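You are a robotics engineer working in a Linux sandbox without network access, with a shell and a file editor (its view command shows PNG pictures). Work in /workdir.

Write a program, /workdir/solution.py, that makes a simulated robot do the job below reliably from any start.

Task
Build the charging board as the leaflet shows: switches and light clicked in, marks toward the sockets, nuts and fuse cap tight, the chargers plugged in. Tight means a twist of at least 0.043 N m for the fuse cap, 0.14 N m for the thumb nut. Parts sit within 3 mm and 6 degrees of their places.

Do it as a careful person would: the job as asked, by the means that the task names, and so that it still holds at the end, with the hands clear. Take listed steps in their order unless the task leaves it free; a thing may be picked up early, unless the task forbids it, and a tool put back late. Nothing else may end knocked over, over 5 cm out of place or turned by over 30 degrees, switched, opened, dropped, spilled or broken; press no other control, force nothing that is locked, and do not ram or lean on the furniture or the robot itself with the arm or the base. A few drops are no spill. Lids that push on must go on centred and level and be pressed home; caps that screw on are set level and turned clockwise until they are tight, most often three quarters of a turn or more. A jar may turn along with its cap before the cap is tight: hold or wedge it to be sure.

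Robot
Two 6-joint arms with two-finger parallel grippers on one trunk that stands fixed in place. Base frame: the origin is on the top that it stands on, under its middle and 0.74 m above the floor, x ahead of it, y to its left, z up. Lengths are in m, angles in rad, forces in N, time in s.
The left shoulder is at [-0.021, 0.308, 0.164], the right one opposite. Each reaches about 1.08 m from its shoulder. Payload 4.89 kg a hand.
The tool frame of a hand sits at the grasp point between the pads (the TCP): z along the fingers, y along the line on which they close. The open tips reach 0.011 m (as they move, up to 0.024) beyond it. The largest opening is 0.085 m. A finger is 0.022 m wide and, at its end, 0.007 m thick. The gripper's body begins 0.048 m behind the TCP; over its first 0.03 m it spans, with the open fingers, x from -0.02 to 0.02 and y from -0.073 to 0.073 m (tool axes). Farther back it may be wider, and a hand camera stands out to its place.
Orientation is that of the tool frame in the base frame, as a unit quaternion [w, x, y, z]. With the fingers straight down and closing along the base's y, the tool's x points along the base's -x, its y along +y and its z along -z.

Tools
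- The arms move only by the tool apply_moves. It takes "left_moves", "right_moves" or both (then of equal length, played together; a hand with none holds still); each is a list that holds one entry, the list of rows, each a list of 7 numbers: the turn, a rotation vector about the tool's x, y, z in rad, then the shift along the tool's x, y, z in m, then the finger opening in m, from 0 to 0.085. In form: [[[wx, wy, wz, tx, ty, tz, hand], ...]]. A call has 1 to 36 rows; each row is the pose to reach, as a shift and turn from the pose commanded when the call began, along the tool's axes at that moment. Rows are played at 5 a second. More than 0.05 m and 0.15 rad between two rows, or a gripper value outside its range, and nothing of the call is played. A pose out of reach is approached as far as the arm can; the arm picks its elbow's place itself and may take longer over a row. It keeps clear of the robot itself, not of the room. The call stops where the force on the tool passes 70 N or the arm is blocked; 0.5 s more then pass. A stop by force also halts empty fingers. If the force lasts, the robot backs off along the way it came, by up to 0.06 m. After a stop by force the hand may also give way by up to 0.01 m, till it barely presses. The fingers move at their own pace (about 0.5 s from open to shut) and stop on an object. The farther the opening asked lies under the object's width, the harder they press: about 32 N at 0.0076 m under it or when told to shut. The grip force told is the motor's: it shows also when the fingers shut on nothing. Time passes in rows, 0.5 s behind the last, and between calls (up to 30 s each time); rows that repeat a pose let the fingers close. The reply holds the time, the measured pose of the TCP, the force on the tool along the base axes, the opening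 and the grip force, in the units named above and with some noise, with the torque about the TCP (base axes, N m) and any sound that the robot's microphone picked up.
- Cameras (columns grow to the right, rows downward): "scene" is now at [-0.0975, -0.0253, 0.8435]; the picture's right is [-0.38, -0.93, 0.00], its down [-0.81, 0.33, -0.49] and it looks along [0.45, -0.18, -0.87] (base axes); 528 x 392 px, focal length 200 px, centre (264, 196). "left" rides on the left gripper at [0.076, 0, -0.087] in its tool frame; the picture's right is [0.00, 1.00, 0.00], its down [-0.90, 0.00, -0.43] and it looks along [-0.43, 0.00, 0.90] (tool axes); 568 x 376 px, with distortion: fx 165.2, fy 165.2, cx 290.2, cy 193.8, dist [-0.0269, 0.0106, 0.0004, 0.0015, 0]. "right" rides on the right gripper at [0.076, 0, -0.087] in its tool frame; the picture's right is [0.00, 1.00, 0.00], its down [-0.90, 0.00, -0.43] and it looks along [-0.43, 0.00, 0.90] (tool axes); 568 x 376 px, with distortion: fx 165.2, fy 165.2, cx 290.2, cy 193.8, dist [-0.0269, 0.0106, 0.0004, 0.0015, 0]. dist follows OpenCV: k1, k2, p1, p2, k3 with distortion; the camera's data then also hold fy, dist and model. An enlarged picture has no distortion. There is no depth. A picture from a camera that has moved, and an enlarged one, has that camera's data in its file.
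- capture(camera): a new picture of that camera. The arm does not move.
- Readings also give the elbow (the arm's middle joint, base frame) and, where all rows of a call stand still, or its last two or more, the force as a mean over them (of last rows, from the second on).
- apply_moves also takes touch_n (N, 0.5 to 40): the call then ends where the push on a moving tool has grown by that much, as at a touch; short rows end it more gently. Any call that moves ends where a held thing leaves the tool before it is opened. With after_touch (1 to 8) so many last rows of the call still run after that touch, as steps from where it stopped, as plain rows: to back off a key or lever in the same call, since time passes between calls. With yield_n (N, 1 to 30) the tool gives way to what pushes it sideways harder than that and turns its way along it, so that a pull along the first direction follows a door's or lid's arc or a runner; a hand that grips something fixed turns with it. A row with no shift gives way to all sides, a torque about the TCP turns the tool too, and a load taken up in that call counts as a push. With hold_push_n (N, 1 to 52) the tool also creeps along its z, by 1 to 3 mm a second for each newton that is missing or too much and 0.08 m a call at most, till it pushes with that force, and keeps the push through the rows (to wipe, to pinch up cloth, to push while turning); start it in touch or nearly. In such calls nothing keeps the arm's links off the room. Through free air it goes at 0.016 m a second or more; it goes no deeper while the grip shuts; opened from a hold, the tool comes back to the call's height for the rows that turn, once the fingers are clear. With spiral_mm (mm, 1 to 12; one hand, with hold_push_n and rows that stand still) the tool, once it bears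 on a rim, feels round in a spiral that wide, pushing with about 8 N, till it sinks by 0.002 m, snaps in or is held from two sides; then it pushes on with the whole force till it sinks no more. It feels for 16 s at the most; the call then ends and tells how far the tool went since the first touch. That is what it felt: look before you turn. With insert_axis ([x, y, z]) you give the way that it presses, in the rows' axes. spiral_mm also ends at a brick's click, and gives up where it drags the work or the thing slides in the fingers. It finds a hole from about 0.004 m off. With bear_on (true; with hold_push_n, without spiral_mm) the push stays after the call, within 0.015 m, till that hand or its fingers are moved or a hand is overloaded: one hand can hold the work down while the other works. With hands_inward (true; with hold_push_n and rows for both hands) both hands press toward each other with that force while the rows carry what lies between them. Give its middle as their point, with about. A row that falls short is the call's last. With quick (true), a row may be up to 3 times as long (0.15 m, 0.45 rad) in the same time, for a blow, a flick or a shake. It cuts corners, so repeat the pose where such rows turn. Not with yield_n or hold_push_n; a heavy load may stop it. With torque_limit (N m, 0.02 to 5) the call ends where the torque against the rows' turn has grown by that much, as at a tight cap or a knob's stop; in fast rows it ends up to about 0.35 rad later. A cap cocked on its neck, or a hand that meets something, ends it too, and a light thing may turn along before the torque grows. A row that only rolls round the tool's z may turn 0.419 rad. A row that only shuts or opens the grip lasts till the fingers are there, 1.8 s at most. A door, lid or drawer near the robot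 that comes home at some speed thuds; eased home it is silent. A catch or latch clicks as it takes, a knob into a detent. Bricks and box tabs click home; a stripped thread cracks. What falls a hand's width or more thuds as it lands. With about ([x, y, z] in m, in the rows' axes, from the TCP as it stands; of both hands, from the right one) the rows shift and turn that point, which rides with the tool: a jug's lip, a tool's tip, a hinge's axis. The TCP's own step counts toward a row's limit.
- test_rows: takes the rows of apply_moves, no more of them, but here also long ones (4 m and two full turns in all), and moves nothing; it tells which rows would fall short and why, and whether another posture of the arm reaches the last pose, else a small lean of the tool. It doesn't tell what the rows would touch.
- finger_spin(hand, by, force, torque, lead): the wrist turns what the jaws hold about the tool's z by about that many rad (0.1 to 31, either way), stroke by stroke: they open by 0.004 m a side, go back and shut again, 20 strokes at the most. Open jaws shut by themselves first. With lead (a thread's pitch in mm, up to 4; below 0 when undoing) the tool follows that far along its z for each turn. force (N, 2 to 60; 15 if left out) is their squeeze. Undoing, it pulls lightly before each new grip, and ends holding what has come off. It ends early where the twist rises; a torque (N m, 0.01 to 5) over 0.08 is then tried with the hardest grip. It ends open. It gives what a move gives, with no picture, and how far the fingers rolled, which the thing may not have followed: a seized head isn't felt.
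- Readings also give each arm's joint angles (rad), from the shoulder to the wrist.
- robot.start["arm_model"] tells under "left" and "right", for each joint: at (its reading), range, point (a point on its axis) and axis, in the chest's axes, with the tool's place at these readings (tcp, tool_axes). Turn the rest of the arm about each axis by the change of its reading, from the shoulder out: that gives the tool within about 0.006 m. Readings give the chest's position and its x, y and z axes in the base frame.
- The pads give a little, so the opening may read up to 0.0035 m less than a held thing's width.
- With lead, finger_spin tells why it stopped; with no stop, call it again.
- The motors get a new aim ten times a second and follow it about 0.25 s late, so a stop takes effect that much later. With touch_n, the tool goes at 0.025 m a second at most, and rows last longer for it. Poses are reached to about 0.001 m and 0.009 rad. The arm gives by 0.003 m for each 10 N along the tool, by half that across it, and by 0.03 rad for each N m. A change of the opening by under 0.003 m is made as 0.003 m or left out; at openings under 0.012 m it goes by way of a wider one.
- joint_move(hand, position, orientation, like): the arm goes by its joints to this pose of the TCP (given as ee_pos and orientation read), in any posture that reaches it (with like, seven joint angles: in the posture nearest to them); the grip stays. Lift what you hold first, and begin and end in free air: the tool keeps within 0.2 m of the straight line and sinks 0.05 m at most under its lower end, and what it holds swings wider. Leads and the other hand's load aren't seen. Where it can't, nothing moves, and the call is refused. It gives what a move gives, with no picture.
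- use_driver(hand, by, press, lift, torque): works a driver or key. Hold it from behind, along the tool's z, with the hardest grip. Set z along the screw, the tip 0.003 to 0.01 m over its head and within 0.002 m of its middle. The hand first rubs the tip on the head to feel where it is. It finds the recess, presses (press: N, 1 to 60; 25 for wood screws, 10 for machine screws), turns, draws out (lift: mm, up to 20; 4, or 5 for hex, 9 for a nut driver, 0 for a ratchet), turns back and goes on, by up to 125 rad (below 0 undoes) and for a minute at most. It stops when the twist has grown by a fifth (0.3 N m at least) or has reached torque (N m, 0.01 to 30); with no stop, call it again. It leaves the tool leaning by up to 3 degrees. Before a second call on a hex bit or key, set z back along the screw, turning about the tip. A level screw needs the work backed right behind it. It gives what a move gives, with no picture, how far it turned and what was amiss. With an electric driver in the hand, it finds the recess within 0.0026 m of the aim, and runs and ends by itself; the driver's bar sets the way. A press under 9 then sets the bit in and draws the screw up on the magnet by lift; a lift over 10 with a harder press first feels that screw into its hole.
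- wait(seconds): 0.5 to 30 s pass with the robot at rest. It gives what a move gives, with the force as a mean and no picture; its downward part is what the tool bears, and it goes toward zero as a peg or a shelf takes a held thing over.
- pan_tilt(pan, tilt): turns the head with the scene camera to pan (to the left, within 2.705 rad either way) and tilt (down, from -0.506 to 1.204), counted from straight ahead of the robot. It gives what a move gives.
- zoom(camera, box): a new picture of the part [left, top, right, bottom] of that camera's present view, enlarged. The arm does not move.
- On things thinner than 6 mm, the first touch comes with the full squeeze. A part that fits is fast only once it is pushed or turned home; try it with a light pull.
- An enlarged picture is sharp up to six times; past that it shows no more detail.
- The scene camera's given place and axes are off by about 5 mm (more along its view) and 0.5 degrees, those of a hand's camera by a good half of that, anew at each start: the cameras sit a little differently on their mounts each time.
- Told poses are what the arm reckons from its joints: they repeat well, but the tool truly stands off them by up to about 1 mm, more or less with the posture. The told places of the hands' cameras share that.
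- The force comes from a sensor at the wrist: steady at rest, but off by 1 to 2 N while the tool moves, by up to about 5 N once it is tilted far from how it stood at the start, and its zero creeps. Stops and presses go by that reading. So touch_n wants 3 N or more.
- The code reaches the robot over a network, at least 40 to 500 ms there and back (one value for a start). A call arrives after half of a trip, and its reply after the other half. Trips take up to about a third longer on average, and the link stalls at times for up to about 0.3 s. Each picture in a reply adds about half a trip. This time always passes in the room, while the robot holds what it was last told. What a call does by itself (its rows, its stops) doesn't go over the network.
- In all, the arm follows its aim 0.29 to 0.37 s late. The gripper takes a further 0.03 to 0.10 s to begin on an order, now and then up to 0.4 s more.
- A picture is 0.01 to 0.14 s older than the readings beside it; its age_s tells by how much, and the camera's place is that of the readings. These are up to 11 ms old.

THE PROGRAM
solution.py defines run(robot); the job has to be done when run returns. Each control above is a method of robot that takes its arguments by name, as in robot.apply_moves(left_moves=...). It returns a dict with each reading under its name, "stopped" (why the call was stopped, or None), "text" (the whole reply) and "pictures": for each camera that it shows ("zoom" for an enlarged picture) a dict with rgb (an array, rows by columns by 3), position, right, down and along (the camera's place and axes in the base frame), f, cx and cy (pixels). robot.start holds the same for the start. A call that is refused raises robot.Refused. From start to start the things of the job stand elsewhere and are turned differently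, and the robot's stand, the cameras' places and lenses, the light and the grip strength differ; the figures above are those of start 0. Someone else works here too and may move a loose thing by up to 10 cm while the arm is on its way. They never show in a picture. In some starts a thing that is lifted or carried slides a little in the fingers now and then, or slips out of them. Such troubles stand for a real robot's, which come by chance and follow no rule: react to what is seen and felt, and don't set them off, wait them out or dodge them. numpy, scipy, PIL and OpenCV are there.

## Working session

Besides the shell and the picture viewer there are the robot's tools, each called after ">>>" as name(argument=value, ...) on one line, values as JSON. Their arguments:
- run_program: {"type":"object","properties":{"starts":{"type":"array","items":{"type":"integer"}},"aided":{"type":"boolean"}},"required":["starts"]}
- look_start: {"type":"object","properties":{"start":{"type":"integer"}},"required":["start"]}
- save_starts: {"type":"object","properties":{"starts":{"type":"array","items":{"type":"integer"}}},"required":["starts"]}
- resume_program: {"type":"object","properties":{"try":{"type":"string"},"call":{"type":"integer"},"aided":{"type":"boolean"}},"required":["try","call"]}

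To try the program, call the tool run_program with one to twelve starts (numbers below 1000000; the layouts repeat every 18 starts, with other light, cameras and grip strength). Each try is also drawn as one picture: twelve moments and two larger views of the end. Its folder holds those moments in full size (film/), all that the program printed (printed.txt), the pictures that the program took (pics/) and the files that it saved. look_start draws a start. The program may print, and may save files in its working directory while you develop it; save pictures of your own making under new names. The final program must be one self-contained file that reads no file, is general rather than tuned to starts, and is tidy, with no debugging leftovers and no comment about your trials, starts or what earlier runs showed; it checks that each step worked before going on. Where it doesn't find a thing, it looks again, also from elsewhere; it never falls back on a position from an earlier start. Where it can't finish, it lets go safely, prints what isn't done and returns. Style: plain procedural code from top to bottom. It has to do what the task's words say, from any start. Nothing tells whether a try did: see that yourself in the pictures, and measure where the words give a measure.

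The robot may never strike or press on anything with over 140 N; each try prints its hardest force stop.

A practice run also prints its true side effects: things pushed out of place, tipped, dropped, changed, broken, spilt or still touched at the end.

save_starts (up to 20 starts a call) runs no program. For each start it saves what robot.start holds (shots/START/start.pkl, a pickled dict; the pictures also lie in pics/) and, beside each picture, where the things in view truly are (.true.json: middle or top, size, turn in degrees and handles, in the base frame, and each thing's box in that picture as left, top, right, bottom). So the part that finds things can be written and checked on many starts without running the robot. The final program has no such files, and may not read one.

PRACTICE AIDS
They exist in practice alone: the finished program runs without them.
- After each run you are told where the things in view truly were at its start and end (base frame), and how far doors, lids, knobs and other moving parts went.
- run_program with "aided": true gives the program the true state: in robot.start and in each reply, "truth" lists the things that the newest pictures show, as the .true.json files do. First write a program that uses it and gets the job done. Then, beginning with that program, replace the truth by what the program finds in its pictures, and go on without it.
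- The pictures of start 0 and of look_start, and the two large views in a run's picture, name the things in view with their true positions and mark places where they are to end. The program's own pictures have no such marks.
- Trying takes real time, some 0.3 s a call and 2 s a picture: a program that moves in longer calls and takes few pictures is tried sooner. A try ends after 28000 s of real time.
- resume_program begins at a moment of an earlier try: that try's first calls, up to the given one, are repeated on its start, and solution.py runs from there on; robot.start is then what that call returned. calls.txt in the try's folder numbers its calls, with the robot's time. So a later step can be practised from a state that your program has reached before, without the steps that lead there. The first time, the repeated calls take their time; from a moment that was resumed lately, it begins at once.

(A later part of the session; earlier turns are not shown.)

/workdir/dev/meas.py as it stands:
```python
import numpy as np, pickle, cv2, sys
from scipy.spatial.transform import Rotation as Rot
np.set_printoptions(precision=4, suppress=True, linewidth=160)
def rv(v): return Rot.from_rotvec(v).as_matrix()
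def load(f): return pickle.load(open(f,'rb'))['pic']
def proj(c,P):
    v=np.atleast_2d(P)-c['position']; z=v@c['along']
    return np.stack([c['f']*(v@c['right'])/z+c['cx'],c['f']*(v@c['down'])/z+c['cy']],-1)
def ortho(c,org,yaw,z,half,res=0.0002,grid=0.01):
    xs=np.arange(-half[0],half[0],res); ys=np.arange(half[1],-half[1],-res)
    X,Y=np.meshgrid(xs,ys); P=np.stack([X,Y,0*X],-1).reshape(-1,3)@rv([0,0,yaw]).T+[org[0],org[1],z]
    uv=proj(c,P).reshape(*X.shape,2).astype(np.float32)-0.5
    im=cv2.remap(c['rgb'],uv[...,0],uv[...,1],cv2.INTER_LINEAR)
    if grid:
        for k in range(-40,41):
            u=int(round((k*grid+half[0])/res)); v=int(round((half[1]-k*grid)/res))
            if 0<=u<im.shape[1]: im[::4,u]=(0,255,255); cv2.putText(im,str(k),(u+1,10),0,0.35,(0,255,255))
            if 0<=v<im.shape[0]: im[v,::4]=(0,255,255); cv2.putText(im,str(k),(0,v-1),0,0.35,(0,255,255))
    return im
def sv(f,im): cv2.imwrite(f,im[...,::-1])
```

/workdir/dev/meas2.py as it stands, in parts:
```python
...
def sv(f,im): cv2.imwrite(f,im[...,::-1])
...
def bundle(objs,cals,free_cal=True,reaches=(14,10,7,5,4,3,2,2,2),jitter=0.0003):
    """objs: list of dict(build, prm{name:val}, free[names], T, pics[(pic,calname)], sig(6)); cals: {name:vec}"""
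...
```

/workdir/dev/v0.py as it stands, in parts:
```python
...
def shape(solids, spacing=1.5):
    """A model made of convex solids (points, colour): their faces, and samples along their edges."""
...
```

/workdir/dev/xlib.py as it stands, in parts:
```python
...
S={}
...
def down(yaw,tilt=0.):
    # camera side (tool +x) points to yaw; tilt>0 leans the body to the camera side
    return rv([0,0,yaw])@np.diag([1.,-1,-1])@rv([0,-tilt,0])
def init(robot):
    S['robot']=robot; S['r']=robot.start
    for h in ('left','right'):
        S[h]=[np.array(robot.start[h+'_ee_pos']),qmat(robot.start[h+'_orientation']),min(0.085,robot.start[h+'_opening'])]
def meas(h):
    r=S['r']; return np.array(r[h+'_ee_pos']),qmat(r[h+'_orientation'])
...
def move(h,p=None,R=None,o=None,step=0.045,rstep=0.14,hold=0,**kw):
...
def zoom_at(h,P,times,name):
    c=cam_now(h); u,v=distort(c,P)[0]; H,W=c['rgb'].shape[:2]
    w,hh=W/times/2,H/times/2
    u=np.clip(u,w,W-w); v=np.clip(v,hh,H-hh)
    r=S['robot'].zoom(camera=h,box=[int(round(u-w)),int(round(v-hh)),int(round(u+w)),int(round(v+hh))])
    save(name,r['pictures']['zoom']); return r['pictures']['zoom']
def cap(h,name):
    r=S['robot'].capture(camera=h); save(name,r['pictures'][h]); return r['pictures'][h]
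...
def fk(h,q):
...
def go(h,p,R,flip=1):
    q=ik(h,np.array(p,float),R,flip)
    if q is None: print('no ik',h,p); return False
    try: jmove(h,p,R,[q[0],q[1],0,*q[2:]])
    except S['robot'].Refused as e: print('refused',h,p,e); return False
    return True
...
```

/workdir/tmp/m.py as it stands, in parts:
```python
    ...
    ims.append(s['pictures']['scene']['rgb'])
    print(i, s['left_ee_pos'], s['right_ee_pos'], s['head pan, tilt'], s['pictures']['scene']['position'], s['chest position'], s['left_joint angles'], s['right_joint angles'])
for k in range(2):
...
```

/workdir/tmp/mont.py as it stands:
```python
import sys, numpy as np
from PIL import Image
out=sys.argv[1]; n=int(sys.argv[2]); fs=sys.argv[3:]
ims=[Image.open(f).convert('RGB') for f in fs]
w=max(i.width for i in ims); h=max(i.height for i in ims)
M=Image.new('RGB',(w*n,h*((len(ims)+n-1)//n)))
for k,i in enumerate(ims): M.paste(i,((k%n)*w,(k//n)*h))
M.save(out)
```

View /workdir/tmp/a.png

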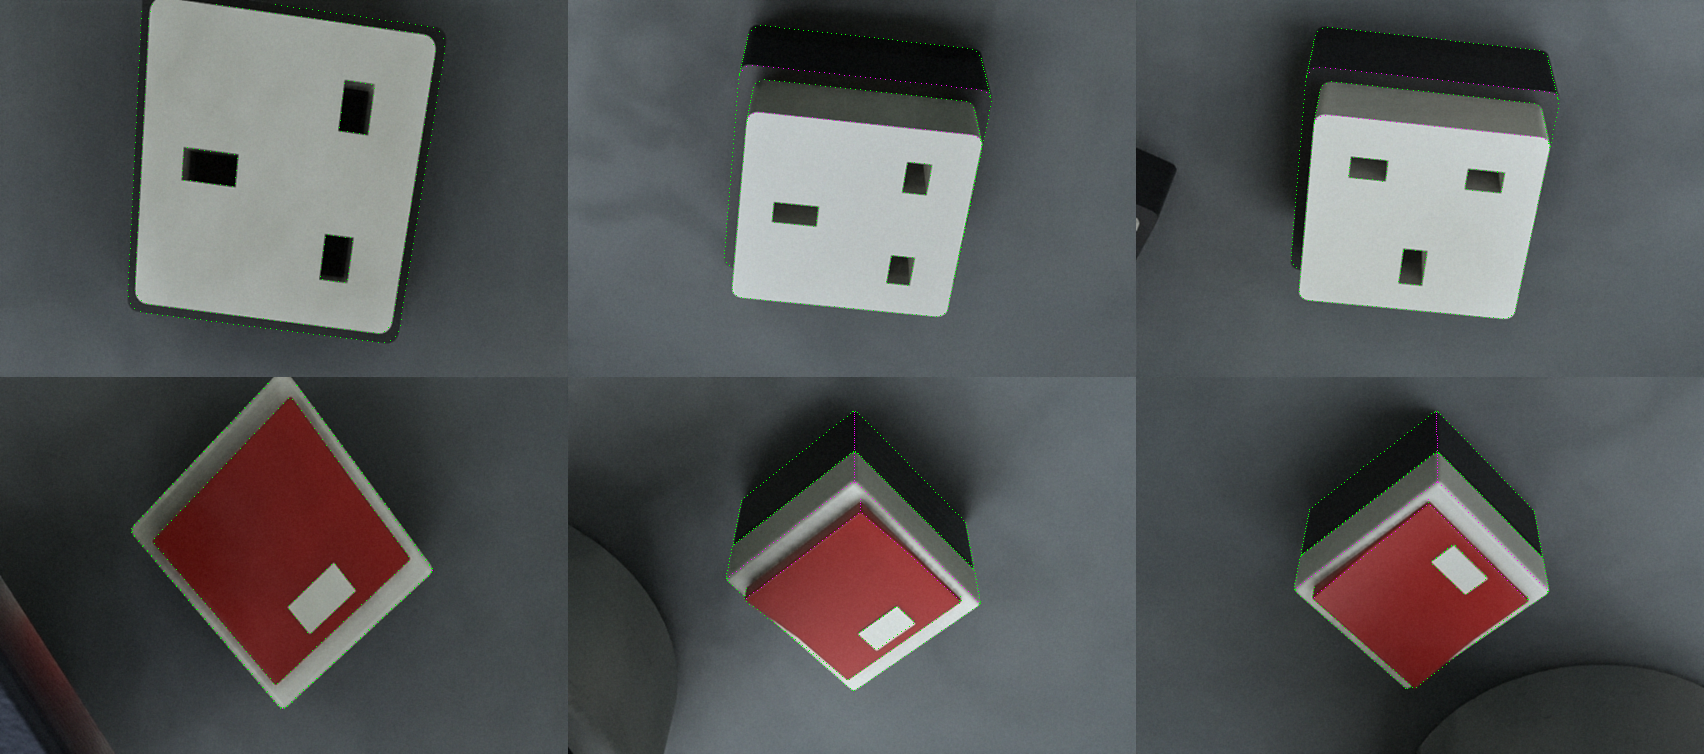

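```bash
cd /workdir
cat > tmp/t.py <<'E'
exec(open('dev/meas.py').read())
ims=[]
for i in (0,3,8,12,9,17):
    s=pickle.load(open(f'shots/{i}/start.pkl','rb')); c=s['pictures']['scene']
    im=ortho(c,[0,0],np.radians(-45 if i not in(9,17) else 45),0,(1.3,0.7),0.0033,0.1)
    ims.append(im)
sv('tmp/a.png',np.vstack([np.hstack(ims[k:k+2]) for k in(0,2,4)]))
E
python3 tmp/t.py
cat > dev/e1.py <<'E'
def run(robot):
    init(robot)
    move('left',[0.35,0.35,0.4],down(np.pi))
    move('right',[0.069,-0.7673,0.38])
    go('right',[0.4,-0.4,0.35],down(np.pi))
    P=np.array([0.33,0.12,0.36])
    Rv=down(np.radians(90),-np.radians(80))
    go('right',np.array([0.33,-0.2,0.36])-Rv@[0.076,0,-0.087]+[0,0,0.06],Rv)
    k=0
    for yaw,o in ((180,0.085),(90,0.085),(90,0.038),(90,0.0)):
        move('left',P,down(np.radians(yaw)),o,hold=3)
        zoom_at('right',P+[0,0,0.07],2.2,f'g{k}'); k+=1
        zoom_at('left',P,2.5,f'f{k}')
    move('left',[0.35,0.35,0.4],down(np.pi),0.085)
    go('right',[0.4,-0.4,0.35],down(np.pi))
    for j,(yaw,p) in enumerate(((135,[0.45,-0.1,0.33]),(-135,[0.45,-0.2,0.3]),(-45,[0.75,-0.25,0.3]))):
        if go('right',p,down(np.radians(yaw))): cap('right',f'leaf{j}')
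    for j,(yaw,p) in enumerate(((135,[0.22,-0.12,0.25]),)):
        if go('right',p,down(np.radians(yaw),-0.7)): cap('right',f'mast{j}')
    go('right',[0.2,-0.8,0.35],down(np.pi/2))
    go('right',*fk('right',[-2.7,0.1,1.5,1.6,np.pi/2,-1.5]))
    move('left',[0.0,0.62,0.4])
    cap('scene','s0')
    zoom_at('scene',np.array([0.55,-0.05,0.1]),3,'s1')
    zoom_at('scene',np.array([0.0,0.0,0.1]),2,'s2')
E
sed -i "s/    move('left',\[0.0,0.62,0.4\])/    pass/" dev/e1.py
cat dev/xlib.py dev/e1.py > solution.py
```

```text
(no output)
```

View /workdir/tmp/a.png

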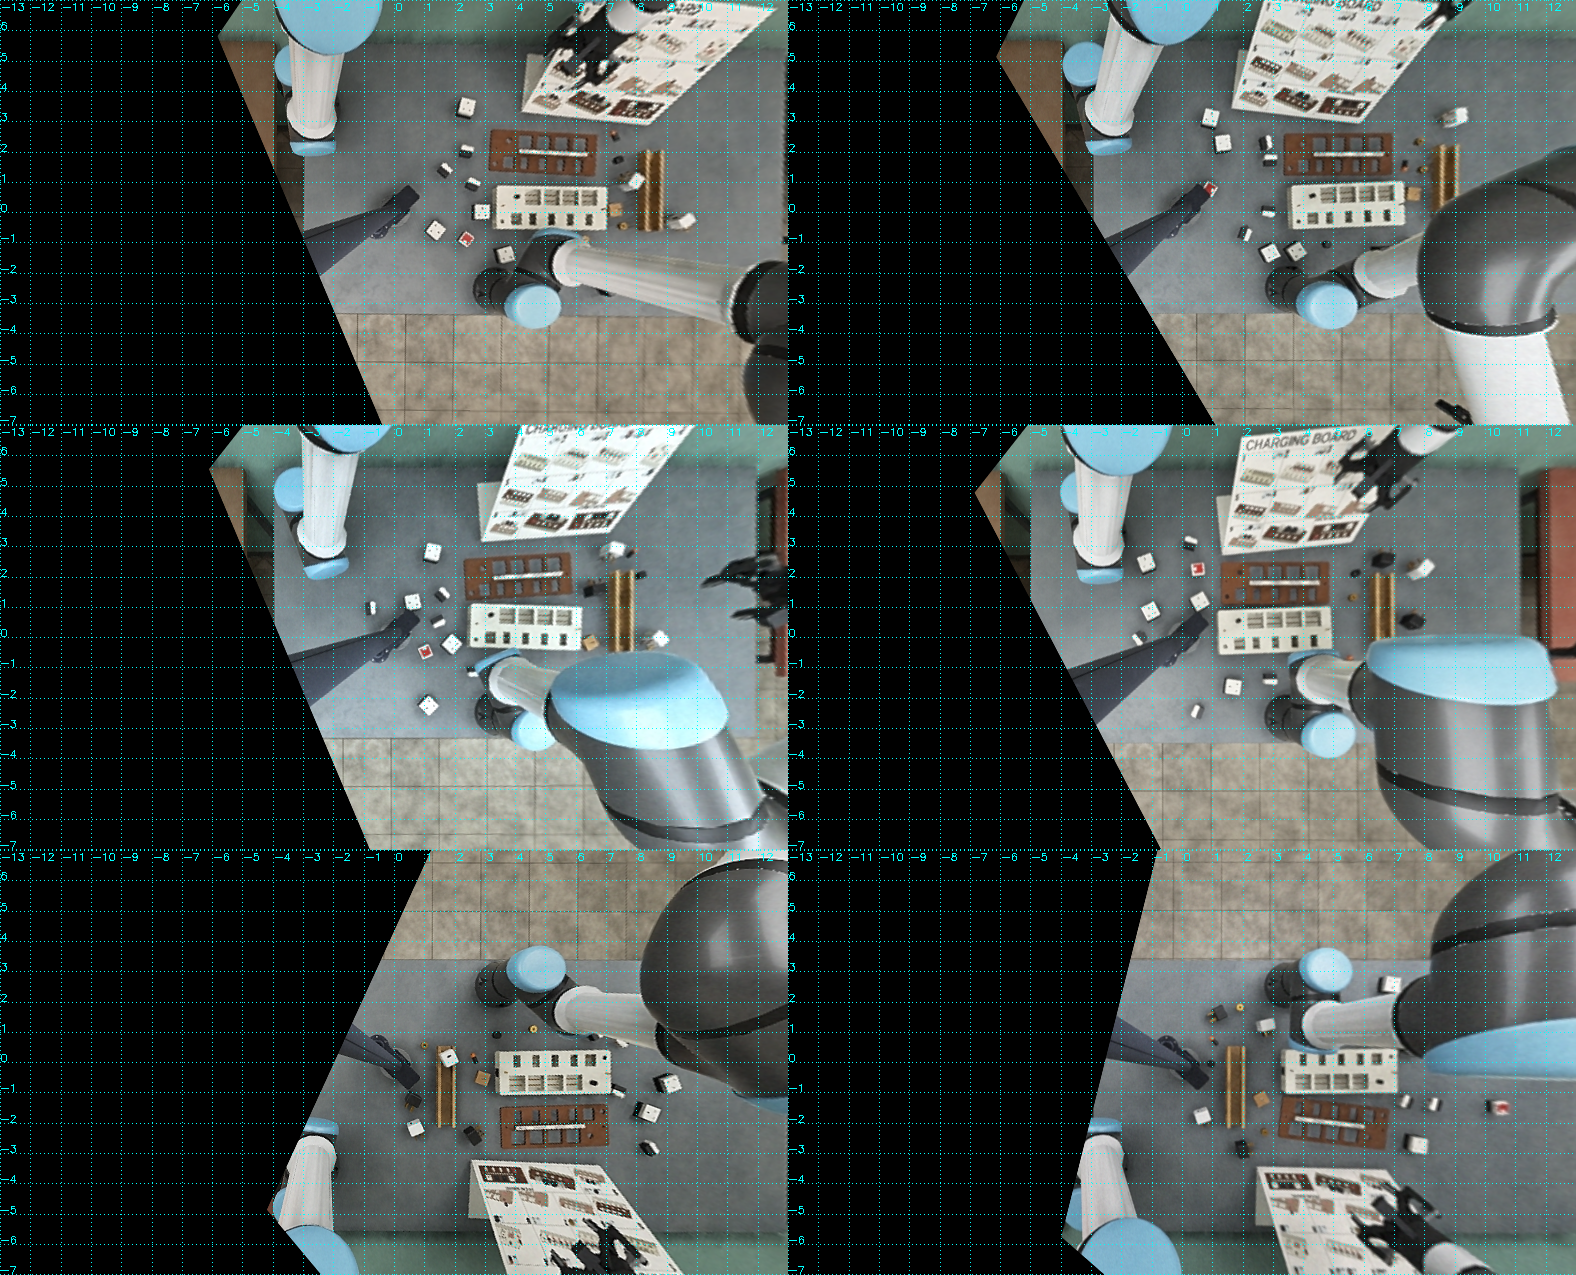

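>>> run_program(starts=[3], aided=true)

```text
start 3: the program ran to its end; ended at 48 s after 31 calls; force stops 0; side effects: none; picture: runs/007_start3/film.png
truly, at the start (base frame, m): charging board base middle [0.372, -0.353, 0.026], turned -43.0 degrees; socket module middle [0.157, -0.345, 0.015], turned -100.0 degrees; socket module middle [0.236, 0.064, 0.015], turned 53.0 degrees; socket module middle [0.095, -0.289, 0.015], turned -18.0 degrees; socket module middle [0.265, 0.149, 0.015], turned -59.0 degrees; board cover middle [0.482, -0.225, 0.011], turned -45.0 degrees; fuse middle [0.56, -0.487, 0.017], turned -52.0 degrees; small switch middle [0.187, -0.194, 0.011], turned -116.0 degrees; small switch middle [0.339, -0.032, 0.011], turned -8.0 degrees; small switch middle [0.309, -0.081, 0.011], turned 73.0 degrees; small switch middle [0.083, -0.193, 0.011], turned -40.0 degrees; main switch middle [0.102, -0.009, 0.017], turned -169.0 degrees; pilot light middle [0.606, -0.403, 0.007], turned 32.0 degrees; thumb nut middle [0.635, -0.451, 0.009], turned -173.0 degrees; thumb nut middle [0.692, -0.38, 0.009], turned 159.0 degrees; fuse cap middle [0.248, -0.405, 0.01], turned 128.0 degrees
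truly, at the end (base frame, m): charging board base middle [0.372, -0.353, 0.026], turned -43.0 degrees; socket module middle [0.157, -0.345, 0.015], turned -100.0 degrees; socket module middle [0.236, 0.064, 0.015], turned 53.0 degrees; socket module middle [0.095, -0.289, 0.015], turned -18.0 degrees; socket module middle [0.265, 0.149, 0.015], turned -59.0 degrees; board cover middle [0.482, -0.225, 0.011], turned -45.0 degrees; fuse middle [0.56, -0.487, 0.017], turned -52.0 degrees; small switch middle [0.187, -0.194, 0.011], turned -116.0 degrees; small switch middle [0.339, -0.032, 0.011], turned -8.0 degrees; small switch middle [0.309, -0.081, 0.011], turned 73.0 degrees; small switch middle [0.083, -0.193, 0.011], turned -40.0 degrees; main switch middle [0.102, -0.009, 0.017], turned -169.0 degrees; pilot light middle [0.606, -0.403, 0.007], turned 32.0 degrees; thumb nut middle [0.635, -0.451, 0.009], turned -173.0 degrees; thumb nut middle [0.692, -0.38, 0.009], turned 159.0 degrees; fuse cap middle [0.248, -0.405, 0.01], turned 128.0 degrees
```

```bash
cd /workdir; cat > tmp/t.py <<'E'
exec(open('dev/meas.py').read())
D='runs/007_start3/'
def side(n):
    d=pickle.load(open(D+n+'.pkl','rb')); c=d['pic']; P0=np.array(d['r']['left_ee_pos']); res=0.0005
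    xs=np.arange(-0.12,0.12,res); zs=np.arange(0.2,-0.04,-res); X,Z=np.meshgrid(xs,zs)
    uv=proj(c,np.stack([X,0*X,Z],-1).reshape(-1,3)+P0).reshape(*X.shape,2).astype(np.float32)-.5
    im=cv2.remap(c['rgb'],uv[...,0],uv[...,1],cv2.INTER_LINEAR); im=(255*(im/255.)**0.55).astype(np.uint8)
    for k in range(-12,21):
        u=int(round((k*.01+.12)/res)); v=int(round((.2-k*.01)/res))
        if 0<=u<im.shape[1]: im[::5,u]=(255,0,0); cv2.putText(im,str(k),(u+1,10),0,0.3,(255,0,0))
        if 0<=v<im.shape[0]: im[v,::5]=(255,0,0); cv2.putText(im,str(k),(0,v-1),0,0.3,(255,0,0))
    print(d['r']['left_opening'])
    return im
sv('tmp/a.png',np.hstack([side(f'g{k}') for k in range(4)]))
E
python3 tmp/t.py; cd runs/007_start3; python3 ../../tmp/mont.py ../../tmp/b.png 3 f2.png f3.png f4.png leaf1.png mast0.png s0.png s1.png s2.png leaf0.png
```

```text
0.0851
0.0851
0.0385
0.0
```

View /workdir/tmp/a.png

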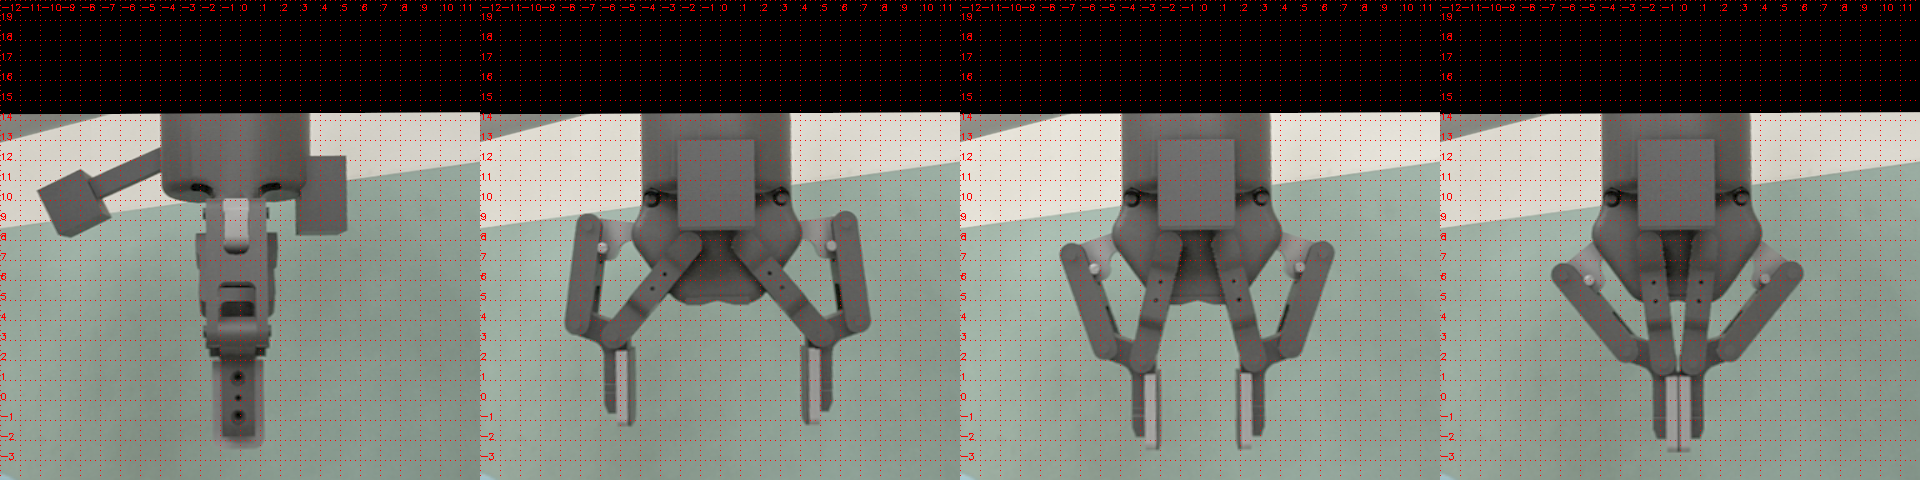

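View /workdir/tmp/b.png

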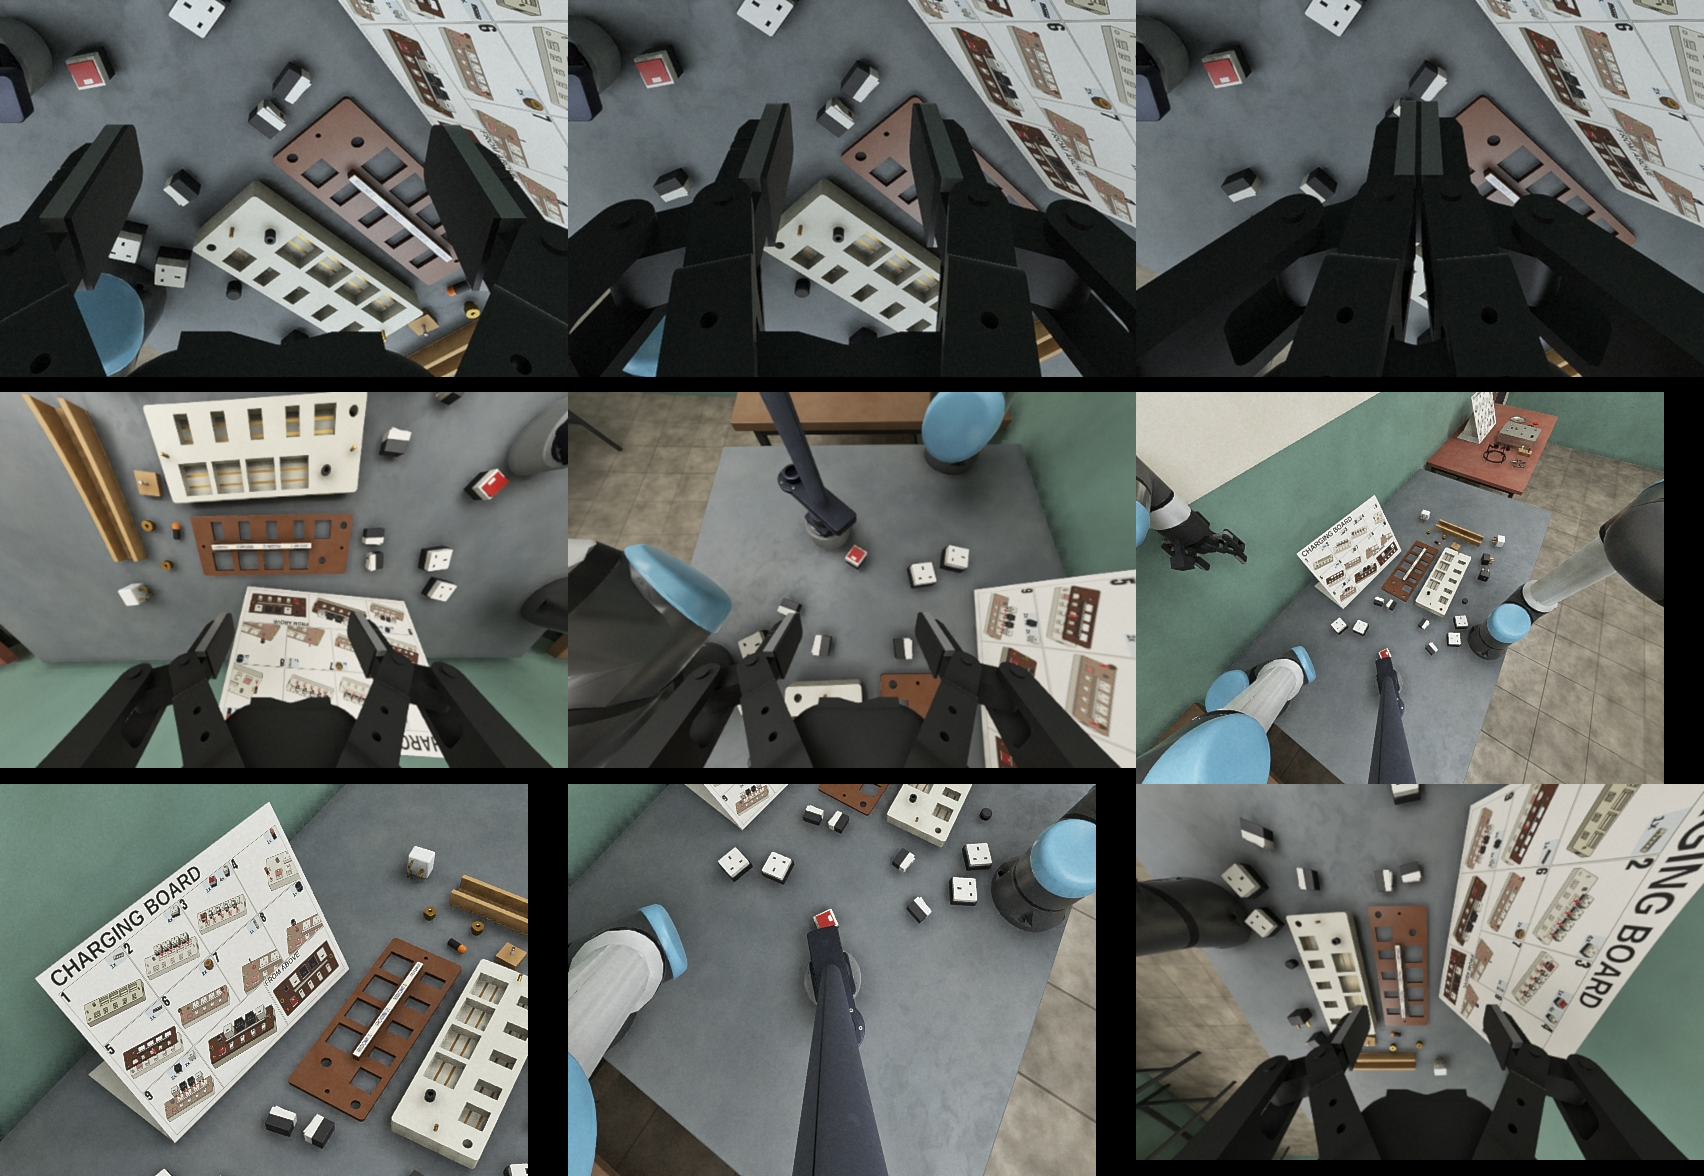

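```bash
cd /workdir
cat > tmp/t.py <<'E'
exec(open('dev/meas.py').read())
D='runs/007_start3/'
def ray(c,u,v):
    x,y=(u-c['cx'])/c['f'],(v-c['cy'])/c['f']
    if 'dist' in c: x,y=cv2.undistortPoints(np.array([[[u,v]]],float),np.array([[c['f'],0,c['cx']],[0,c['f'],c['cy']],[0,0,1]]),np.array(c['dist']))[0,0]
    d=c['along']+x*c['right']+y*c['down']; return c['position'],d/np.linalg.norm(d)
def tri(*rs):
    A=sum(np.eye(3)-np.outer(d,d) for o,d in rs); b=sum((np.eye(3)-np.outer(d,d))@o for o,d in rs); p=np.linalg.solve(A,b)
    return p,[round(np.linalg.norm(np.cross(p-o,d)),4) for o,d in rs]
def onz(r,z=0): return r[0]+r[1]*(z-r[0][2])/r[1][2]
s1,s2,m0,l1=[load(D+n+'.pkl') for n in('s1','s2','mast0','leaf1')]
print(tri(ray(s2,808-568,933-784),ray(m0,856-568,517-392)),tri(ray(s2,842-568,921-784),ray(m0,838-568,531-392)))
print('disc',onz(ray(s2,804-568,980-784),0.05),onz(ray(s2,863-568,985-784),0.05), onz(ray(m0,828-568,551-392)))
BL,BR,BB=[onz(ray(s1,u,v-784)) for u,v in((177,1143),(350,966),(89,1073))]
print(BL,BR,BB,np.linalg.norm(BL-BR),np.linalg.norm(BL-BB))
e=(BR-BL)/np.linalg.norm(BR-BL); n=np.cross([0,0,1],e)
for P,(u,v) in((BL,(36,976)),(BR,(270,801))):
    o,d=ray(s1,u,v-784); X=o+d*((P-o)@e)/(d@e); print((X-P)@n,X[2])
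print((BB-BL)@n,(BB-BL)@e)
print(tri(ray(s1,36,976-784),ray(m0,1136-568,568-392)))
# draw candidate mast on pictures
ims=[]
for c in (s2,m0):
    im=cv2.resize(c['rgb'],None,fx=1.5,fy=1.5); im=(255*(im/255.)**0.6).astype(np.uint8)
    def pr(P):
        v=np.atleast_2d(P)-c['position']; R=np.stack([c['right'],c['down'],c['along']])
        return cv2.projectPoints(v@R.T,np.zeros(3),np.zeros(3),np.array([[c['f'],0,c['cx']],[0,c['f'],c['cy']],[0,0,1]]),np.array(c.get('dist',np.zeros(5))))[0][:,0]*1.5
    a=np.linspace(0,6.28,40)
    for r,z,x in((0.06,0,0),(0.06,0.05,0),(0.025,0.2,0),(0.025,0.35,-0.02),(0.025,0.5,-0.04)):
        for u,v in pr(np.stack([x+r*np.cos(a),r*np.sin(a),0*a+z],1)): cv2.circle(im,(int(u),int(v)),1,(255,0,0),-1)
    ims.append(im[:560,150:650])
sv('tmp/a.png',np.hstack(ims))
E
python3 tmp/t.py
```

```text
(array([0.0778, 0.0211, 0.1102]), [np.float64(0.0027), np.float64(0.0027)]) (array([ 0.0824, -0.0334,  0.1261]), [np.float64(0.0036), np.float64(0.0036)])
disc [0.0174 0.0483 0.05  ] [-0.0154 -0.0491  0.05  ] [ 0.0368 -0.0391  0.    ]
[0.3579 0.1261 0.    ] [ 0.629  -0.2094  0.    ] [0.515  0.2478 0.    ] 0.4313053566065057 0.1987150369738094
0.14395357233590572 0.2757377634739395
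0.15044398194648187 0.2624471532628546
0.19867404600746974 0.004036008241349456
(array([0.4895, 0.2418, 0.1731]), [np.float64(0.0581), np.float64(0.0581)])
```

View /workdir/tmp/a.png

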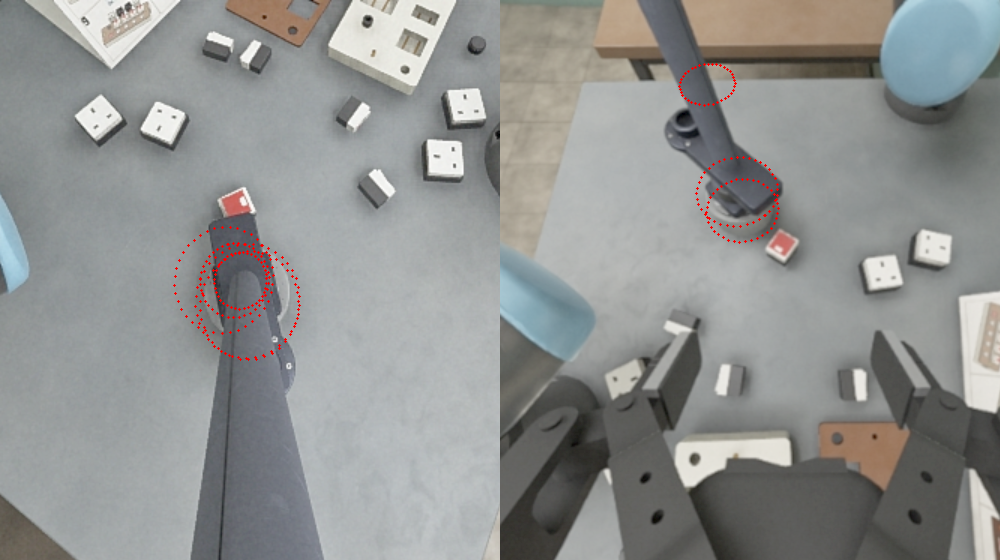

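```bash
cd /workdir; cat >> dev/xlib.py <<'E'
def test(h,poses,o=0.05):
    a,A,_=S[h]
    rows=[[*map(float,Rot.from_matrix(A.T@Q).as_rotvec()),*map(float,A.T@(np.array(q)-a)),float(o)] for q,Q in poses]
    return S['robot'].test_rows(**{h+'_moves':[rows]})
E
cat > dev/e1.py <<'E'
def run(robot):
    init(robot)
    move('left',[0.35,0.3,0.4],down(np.pi))
    move('right',[0.069,-0.7673,0.38])
    go('right',[0.45,-0.45,0.35],down(np.pi))
    Rv=down(np.radians(135),-np.radians(65))
    if go('right',np.array([0.3,-0.25,0.33])-Rv@[0.076,0,-0.087],Rv): cap('right','m0'); zoom_at('right',np.array([0,0,0.12]),2.5,'m0z')
    go('right',[0.45,-0.45,0.35],down(np.pi))
    go('right',[0.2,-0.8,0.35],down(np.pi/2))
    go('right',*fk('right',[-2.7,0.1,1.5,1.6,np.pi/2,-1.5]))
    go('left',[0.25,0.2,0.35],down(-np.pi/2))
    go('left',[-0.05,0.2,0.35],down(-np.pi/2))
    Rv=down(np.radians(-90),-np.radians(55))
    if go('left',np.array([-0.03,0.27,0.36])-Rv@[0.076,0,-0.087],Rv): cap('left','m1'); zoom_at('left',np.array([0,0,0.12]),2.5,'m1z')
    go('left',[-0.05,0.2,0.35],down(-np.pi/2))
    go('left',[0.25,0.1,0.35],down(0))
    move('left',[0.25,0.0,0.1],o=0.05)
    r=test('left',[([0.25-0.01*k,0,0.1],down(0)) for k in range(1,20)]); print(r)
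    r=test('left',[([0.25,0,0.1],down(0)),([0.25,-0.2,0.1],down(0))]); print(r['text'])
    r=test('left',[([0.25-0.005*k,-0.01*k,0.1],down(0)) for k in range(1,37)]); print(r['text'])
    r=test('left',[([0.25,0,0.1-0.02*k],down(0)) for k in range(1,10)]); print(r['text'])
    r=test('left',[([0.25-0.005*k,0.01*k,0.1],down(0)) for k in range(1,37)]); print(r['text'])
E
cat dev/xlib.py dev/e1.py > solution.py
```

```text
(no output)
```

>>> run_program(starts=[3], aided=true)

```text
start 3: the program ran to its end; ended at 31 s after 19 calls; force stops 0; side effects: none; picture: runs/008_start3/film.png
truly, at the start (base frame, m): charging board base middle [0.372, -0.353, 0.026], turned -43.0 degrees; socket module middle [0.157, -0.345, 0.015], turned -100.0 degrees; socket module middle [0.236, 0.064, 0.015], turned 53.0 degrees; socket module middle [0.095, -0.289, 0.015], turned -18.0 degrees; socket module middle [0.265, 0.149, 0.015], turned -59.0 degrees; board cover middle [0.482, -0.225, 0.011], turned -45.0 degrees; fuse middle [0.56, -0.487, 0.017], turned -52.0 degrees; small switch middle [0.187, -0.194, 0.011], turned -116.0 degrees; small switch middle [0.339, -0.032, 0.011], turned -8.0 degrees; small switch middle [0.309, -0.081, 0.011], turned 73.0 degrees; small switch middle [0.083, -0.193, 0.011], turned -40.0 degrees; main switch middle [0.102, -0.009, 0.017], turned -169.0 degrees; pilot light middle [0.606, -0.403, 0.007], turned 32.0 degrees; thumb nut middle [0.635, -0.451, 0.009], turned -173.0 degrees; thumb nut middle [0.692, -0.38, 0.009], turned 159.0 degrees; fuse cap middle [0.248, -0.405, 0.01], turned 128.0 degrees
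truly, at the end (base frame, m): charging board base middle [0.372, -0.353, 0.026], turned -43.0 degrees; socket module middle [0.157, -0.345, 0.015], turned -100.0 degrees; socket module middle [0.236, 0.064, 0.015], turned 53.0 degrees; socket module middle [0.095, -0.289, 0.015], turned -18.0 degrees; socket module middle [0.265, 0.149, 0.015], turned -59.0 degrees; board cover middle [0.482, -0.225, 0.011], turned -45.0 degrees; fuse middle [0.56, -0.487, 0.017], turned -52.0 degrees; small switch middle [0.187, -0.194, 0.011], turned -116.0 degrees; small switch middle [0.339, -0.032, 0.011], turned -8.0 degrees; small switch middle [0.309, -0.081, 0.011], turned 73.0 degrees; small switch middle [0.083, -0.193, 0.011], turned -40.0 degrees; main switch middle [0.102, -0.009, 0.017], turned -169.0 degrees; pilot light middle [0.606, -0.403, 0.007], turned 32.0 degrees; thumb nut middle [0.635, -0.451, 0.009], turned -173.0 degrees; thumb nut middle [0.692, -0.38, 0.009], turned 159.0 degrees; fuse cap middle [0.248, -0.405, 0.01], turned 128.0 degrees
3], 'yaw': -100.0, 'tilt': 0, 'foot_top_z': [0.0, 0.03]}, {'name': 'socket module', 'centre': [0.236, 0.064, 0.015], 'size': [0.05, 0.05, 0.03], 'yaw': 53.0, 'tilt': 0, 'foot_top_z': [0.0, 0.03]}, {'name': 'socket module', 'centre': [0.095, -0.289, 0.015], 'size': [0.05, 0.05, 0.03], 'yaw': -18.0, 'tilt': 0, 'foot_top_z': [0.0, 0.03]}, {'name': 'socket module', 'centre': [0.265, 0.149, 0.015], 'size': [0.05, 0.05, 0.03], 'yaw': -59.0, 'tilt': 0, 'foot_top_z': [0.0, 0.03]}, {'name': 'board cover', 'centre': [0.482, -0.225, 0.011], 'size': [0.35, 0.136, 0.021], 'yaw': -45.0, 'tilt': 0, 'foot_top_z': [0.0, 0.021]}, {'name': 'fuse', 'centre': [0.56, -0.487, 0.017], 'size': [0.006, 0.006, 0.025], 'yaw': -52.0, 'tilt': 0,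 'foot_top_z': [0.004, 0.029]}, {'name': 'small switch', 'centre': [0.187, -0.194, 0.011], 'size': [0.022, 0.038, 0.034], 'yaw': -116.0, 'tilt': 90, 'foot_top_z': [0.0, 0.022]}, {'name': 'small switch', 'centre': [0.339, -0.032, 0.011], 'size': [0.022, 0.038, 0.034], 'yaw': -8.0, 'tilt': 90, 'foot_top_z': [0.0, 0.022]}, {'name': 'small switch', 'centre': [0.309, -0.081, 0.011], 'size': [0.022, 0.038, 0.034], 'yaw': 73.0, 'tilt': 90, 'foot_top_z': [0.0, 0.022]}, {'name': 'small switch', 'centre': [0.083, -0.193, 0.011], 'size': [0.022, 0.038, 0.034], 'yaw': -40.0, 'tilt': 90, 'foot_top_z': [0.0, 0.022]}, {'name': 'main switch', 'centre': [0.102, -0.009, 0.017], 'size': [0.034, 0.038, 0.034], 'yaw': -169.0, 'tilt': 0, 'foot_top_z': [0.0, 0.034]}, {'name': 'pilot light', 'centre': [0.606, -0.403, 0.007], 'size': [0.014, 0.014, 0.035], 'yaw': 32.0, 'tilt': 90, 'foot_top_z': [0.0, 0.014]}, {'name': 'thumb nut', 'centre': [0.635, -0.451, 0.009], 'size': [0.022, 0.021, 0.017], 'yaw': -173.0, 'tilt': 0, 'foot_top_z': [0.0, 0.017]}, {'name': 'thumb nut', 'centre': [0.692, -0.38, 0.009], 'size': [0.022, 0.021, 0.017], 'yaw': 159.0, 'tilt': 0, 'foot_top_z': [0.0, 0.017]}, {'name': 'fuse cap', 'centre': [0.248, -0.405, 0.01], 'size': [0.024, 0.024, 0.019], 'yaw': 128.0, 'tilt': 0, 'foot_top_z': [0.0, 0.019]}], 'pictures': {}}
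every row is in reach
left hand would fall short: row 29, 30, 31, 32, 33, 34, 35, 36 (row 29: the arm would meet the other arm; short by 0.004 m and 0.0 rad; no clear posture reaches the last pose from here)
every row is in reach
left hand would fall short: row 24, 25, 26, 27, 28, 29, 30, 31, 32, 33, 34, 35, 36 (row 24: the arm would meet the robot's body; short by 0.003 m and 0.0 rad; no clear posture reaches the last pose from here)
```

```bash
cd /workdir/runs/008_start3; cut -c1-500 printed.txt; ls; python3 ../../tmp/mont.py ../../tmp/b.png 2 m0.png m0z.png m1.png m1z.png
```

```text
no ik left [-0.03    0.2423  0.2478]
{'stopped': None, 'text': 'every row is in reach', 'every row is in reach': '', 'truth': [{'name': 'charging board base', 'centre': [0.372, -0.353, 0.026], 'size': [0.352, 0.136, 0.052], 'yaw': -43.0, 'tilt': 0, 'foot_top_z': [0.0, 0.052]}, {'name': 'socket module', 'centre': [0.157, -0.345, 0.015], 'size': [0.05, 0.05, 0.03], 'yaw': -100.0, 'tilt': 0, 'foot_top_z': [0.0, 0.03]}, {'name': 'socket module', 'centre': [0.236, 0.064, 0.015], 'size': [0.05, 0.05, 0.03], 'yaw': 53.0, 'tilt': 0, 'foot_
every row is in reach
left hand would fall short: row 29, 30, 31, 32, 33, 34, 35, 36 (row 29: the arm would meet the other arm; short by 0.004 m and 0.0 rad; no clear posture reaches the last pose from here)
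every row is in reach
left hand would fall short: row 24, 25, 26, 27, 28, 29, 30, 31, 32, 33, 34, 35, 36 (row 24: the arm would meet the robot's body; short by 0.003 m and 0.0 rad; no clear posture reaches the last pose from here)
calls.txt
film
film.png
m0.pkl
m0.png
m0z.pkl
m0z.png
pics
printed.txt
solution.pyTraceback (most recent call last):
  File "/workdir/runs/008_start3/../../tmp/mont.py", line 4, in <module>
    ims=[Image.open(f).convert('RGB') for f in fs]
         ~~~~~~~~~~^^^
    fp = builtins.open(filename, "rb")
FileNotFoundError: [Errno 2] No such file or directory: 'm1.png'
```

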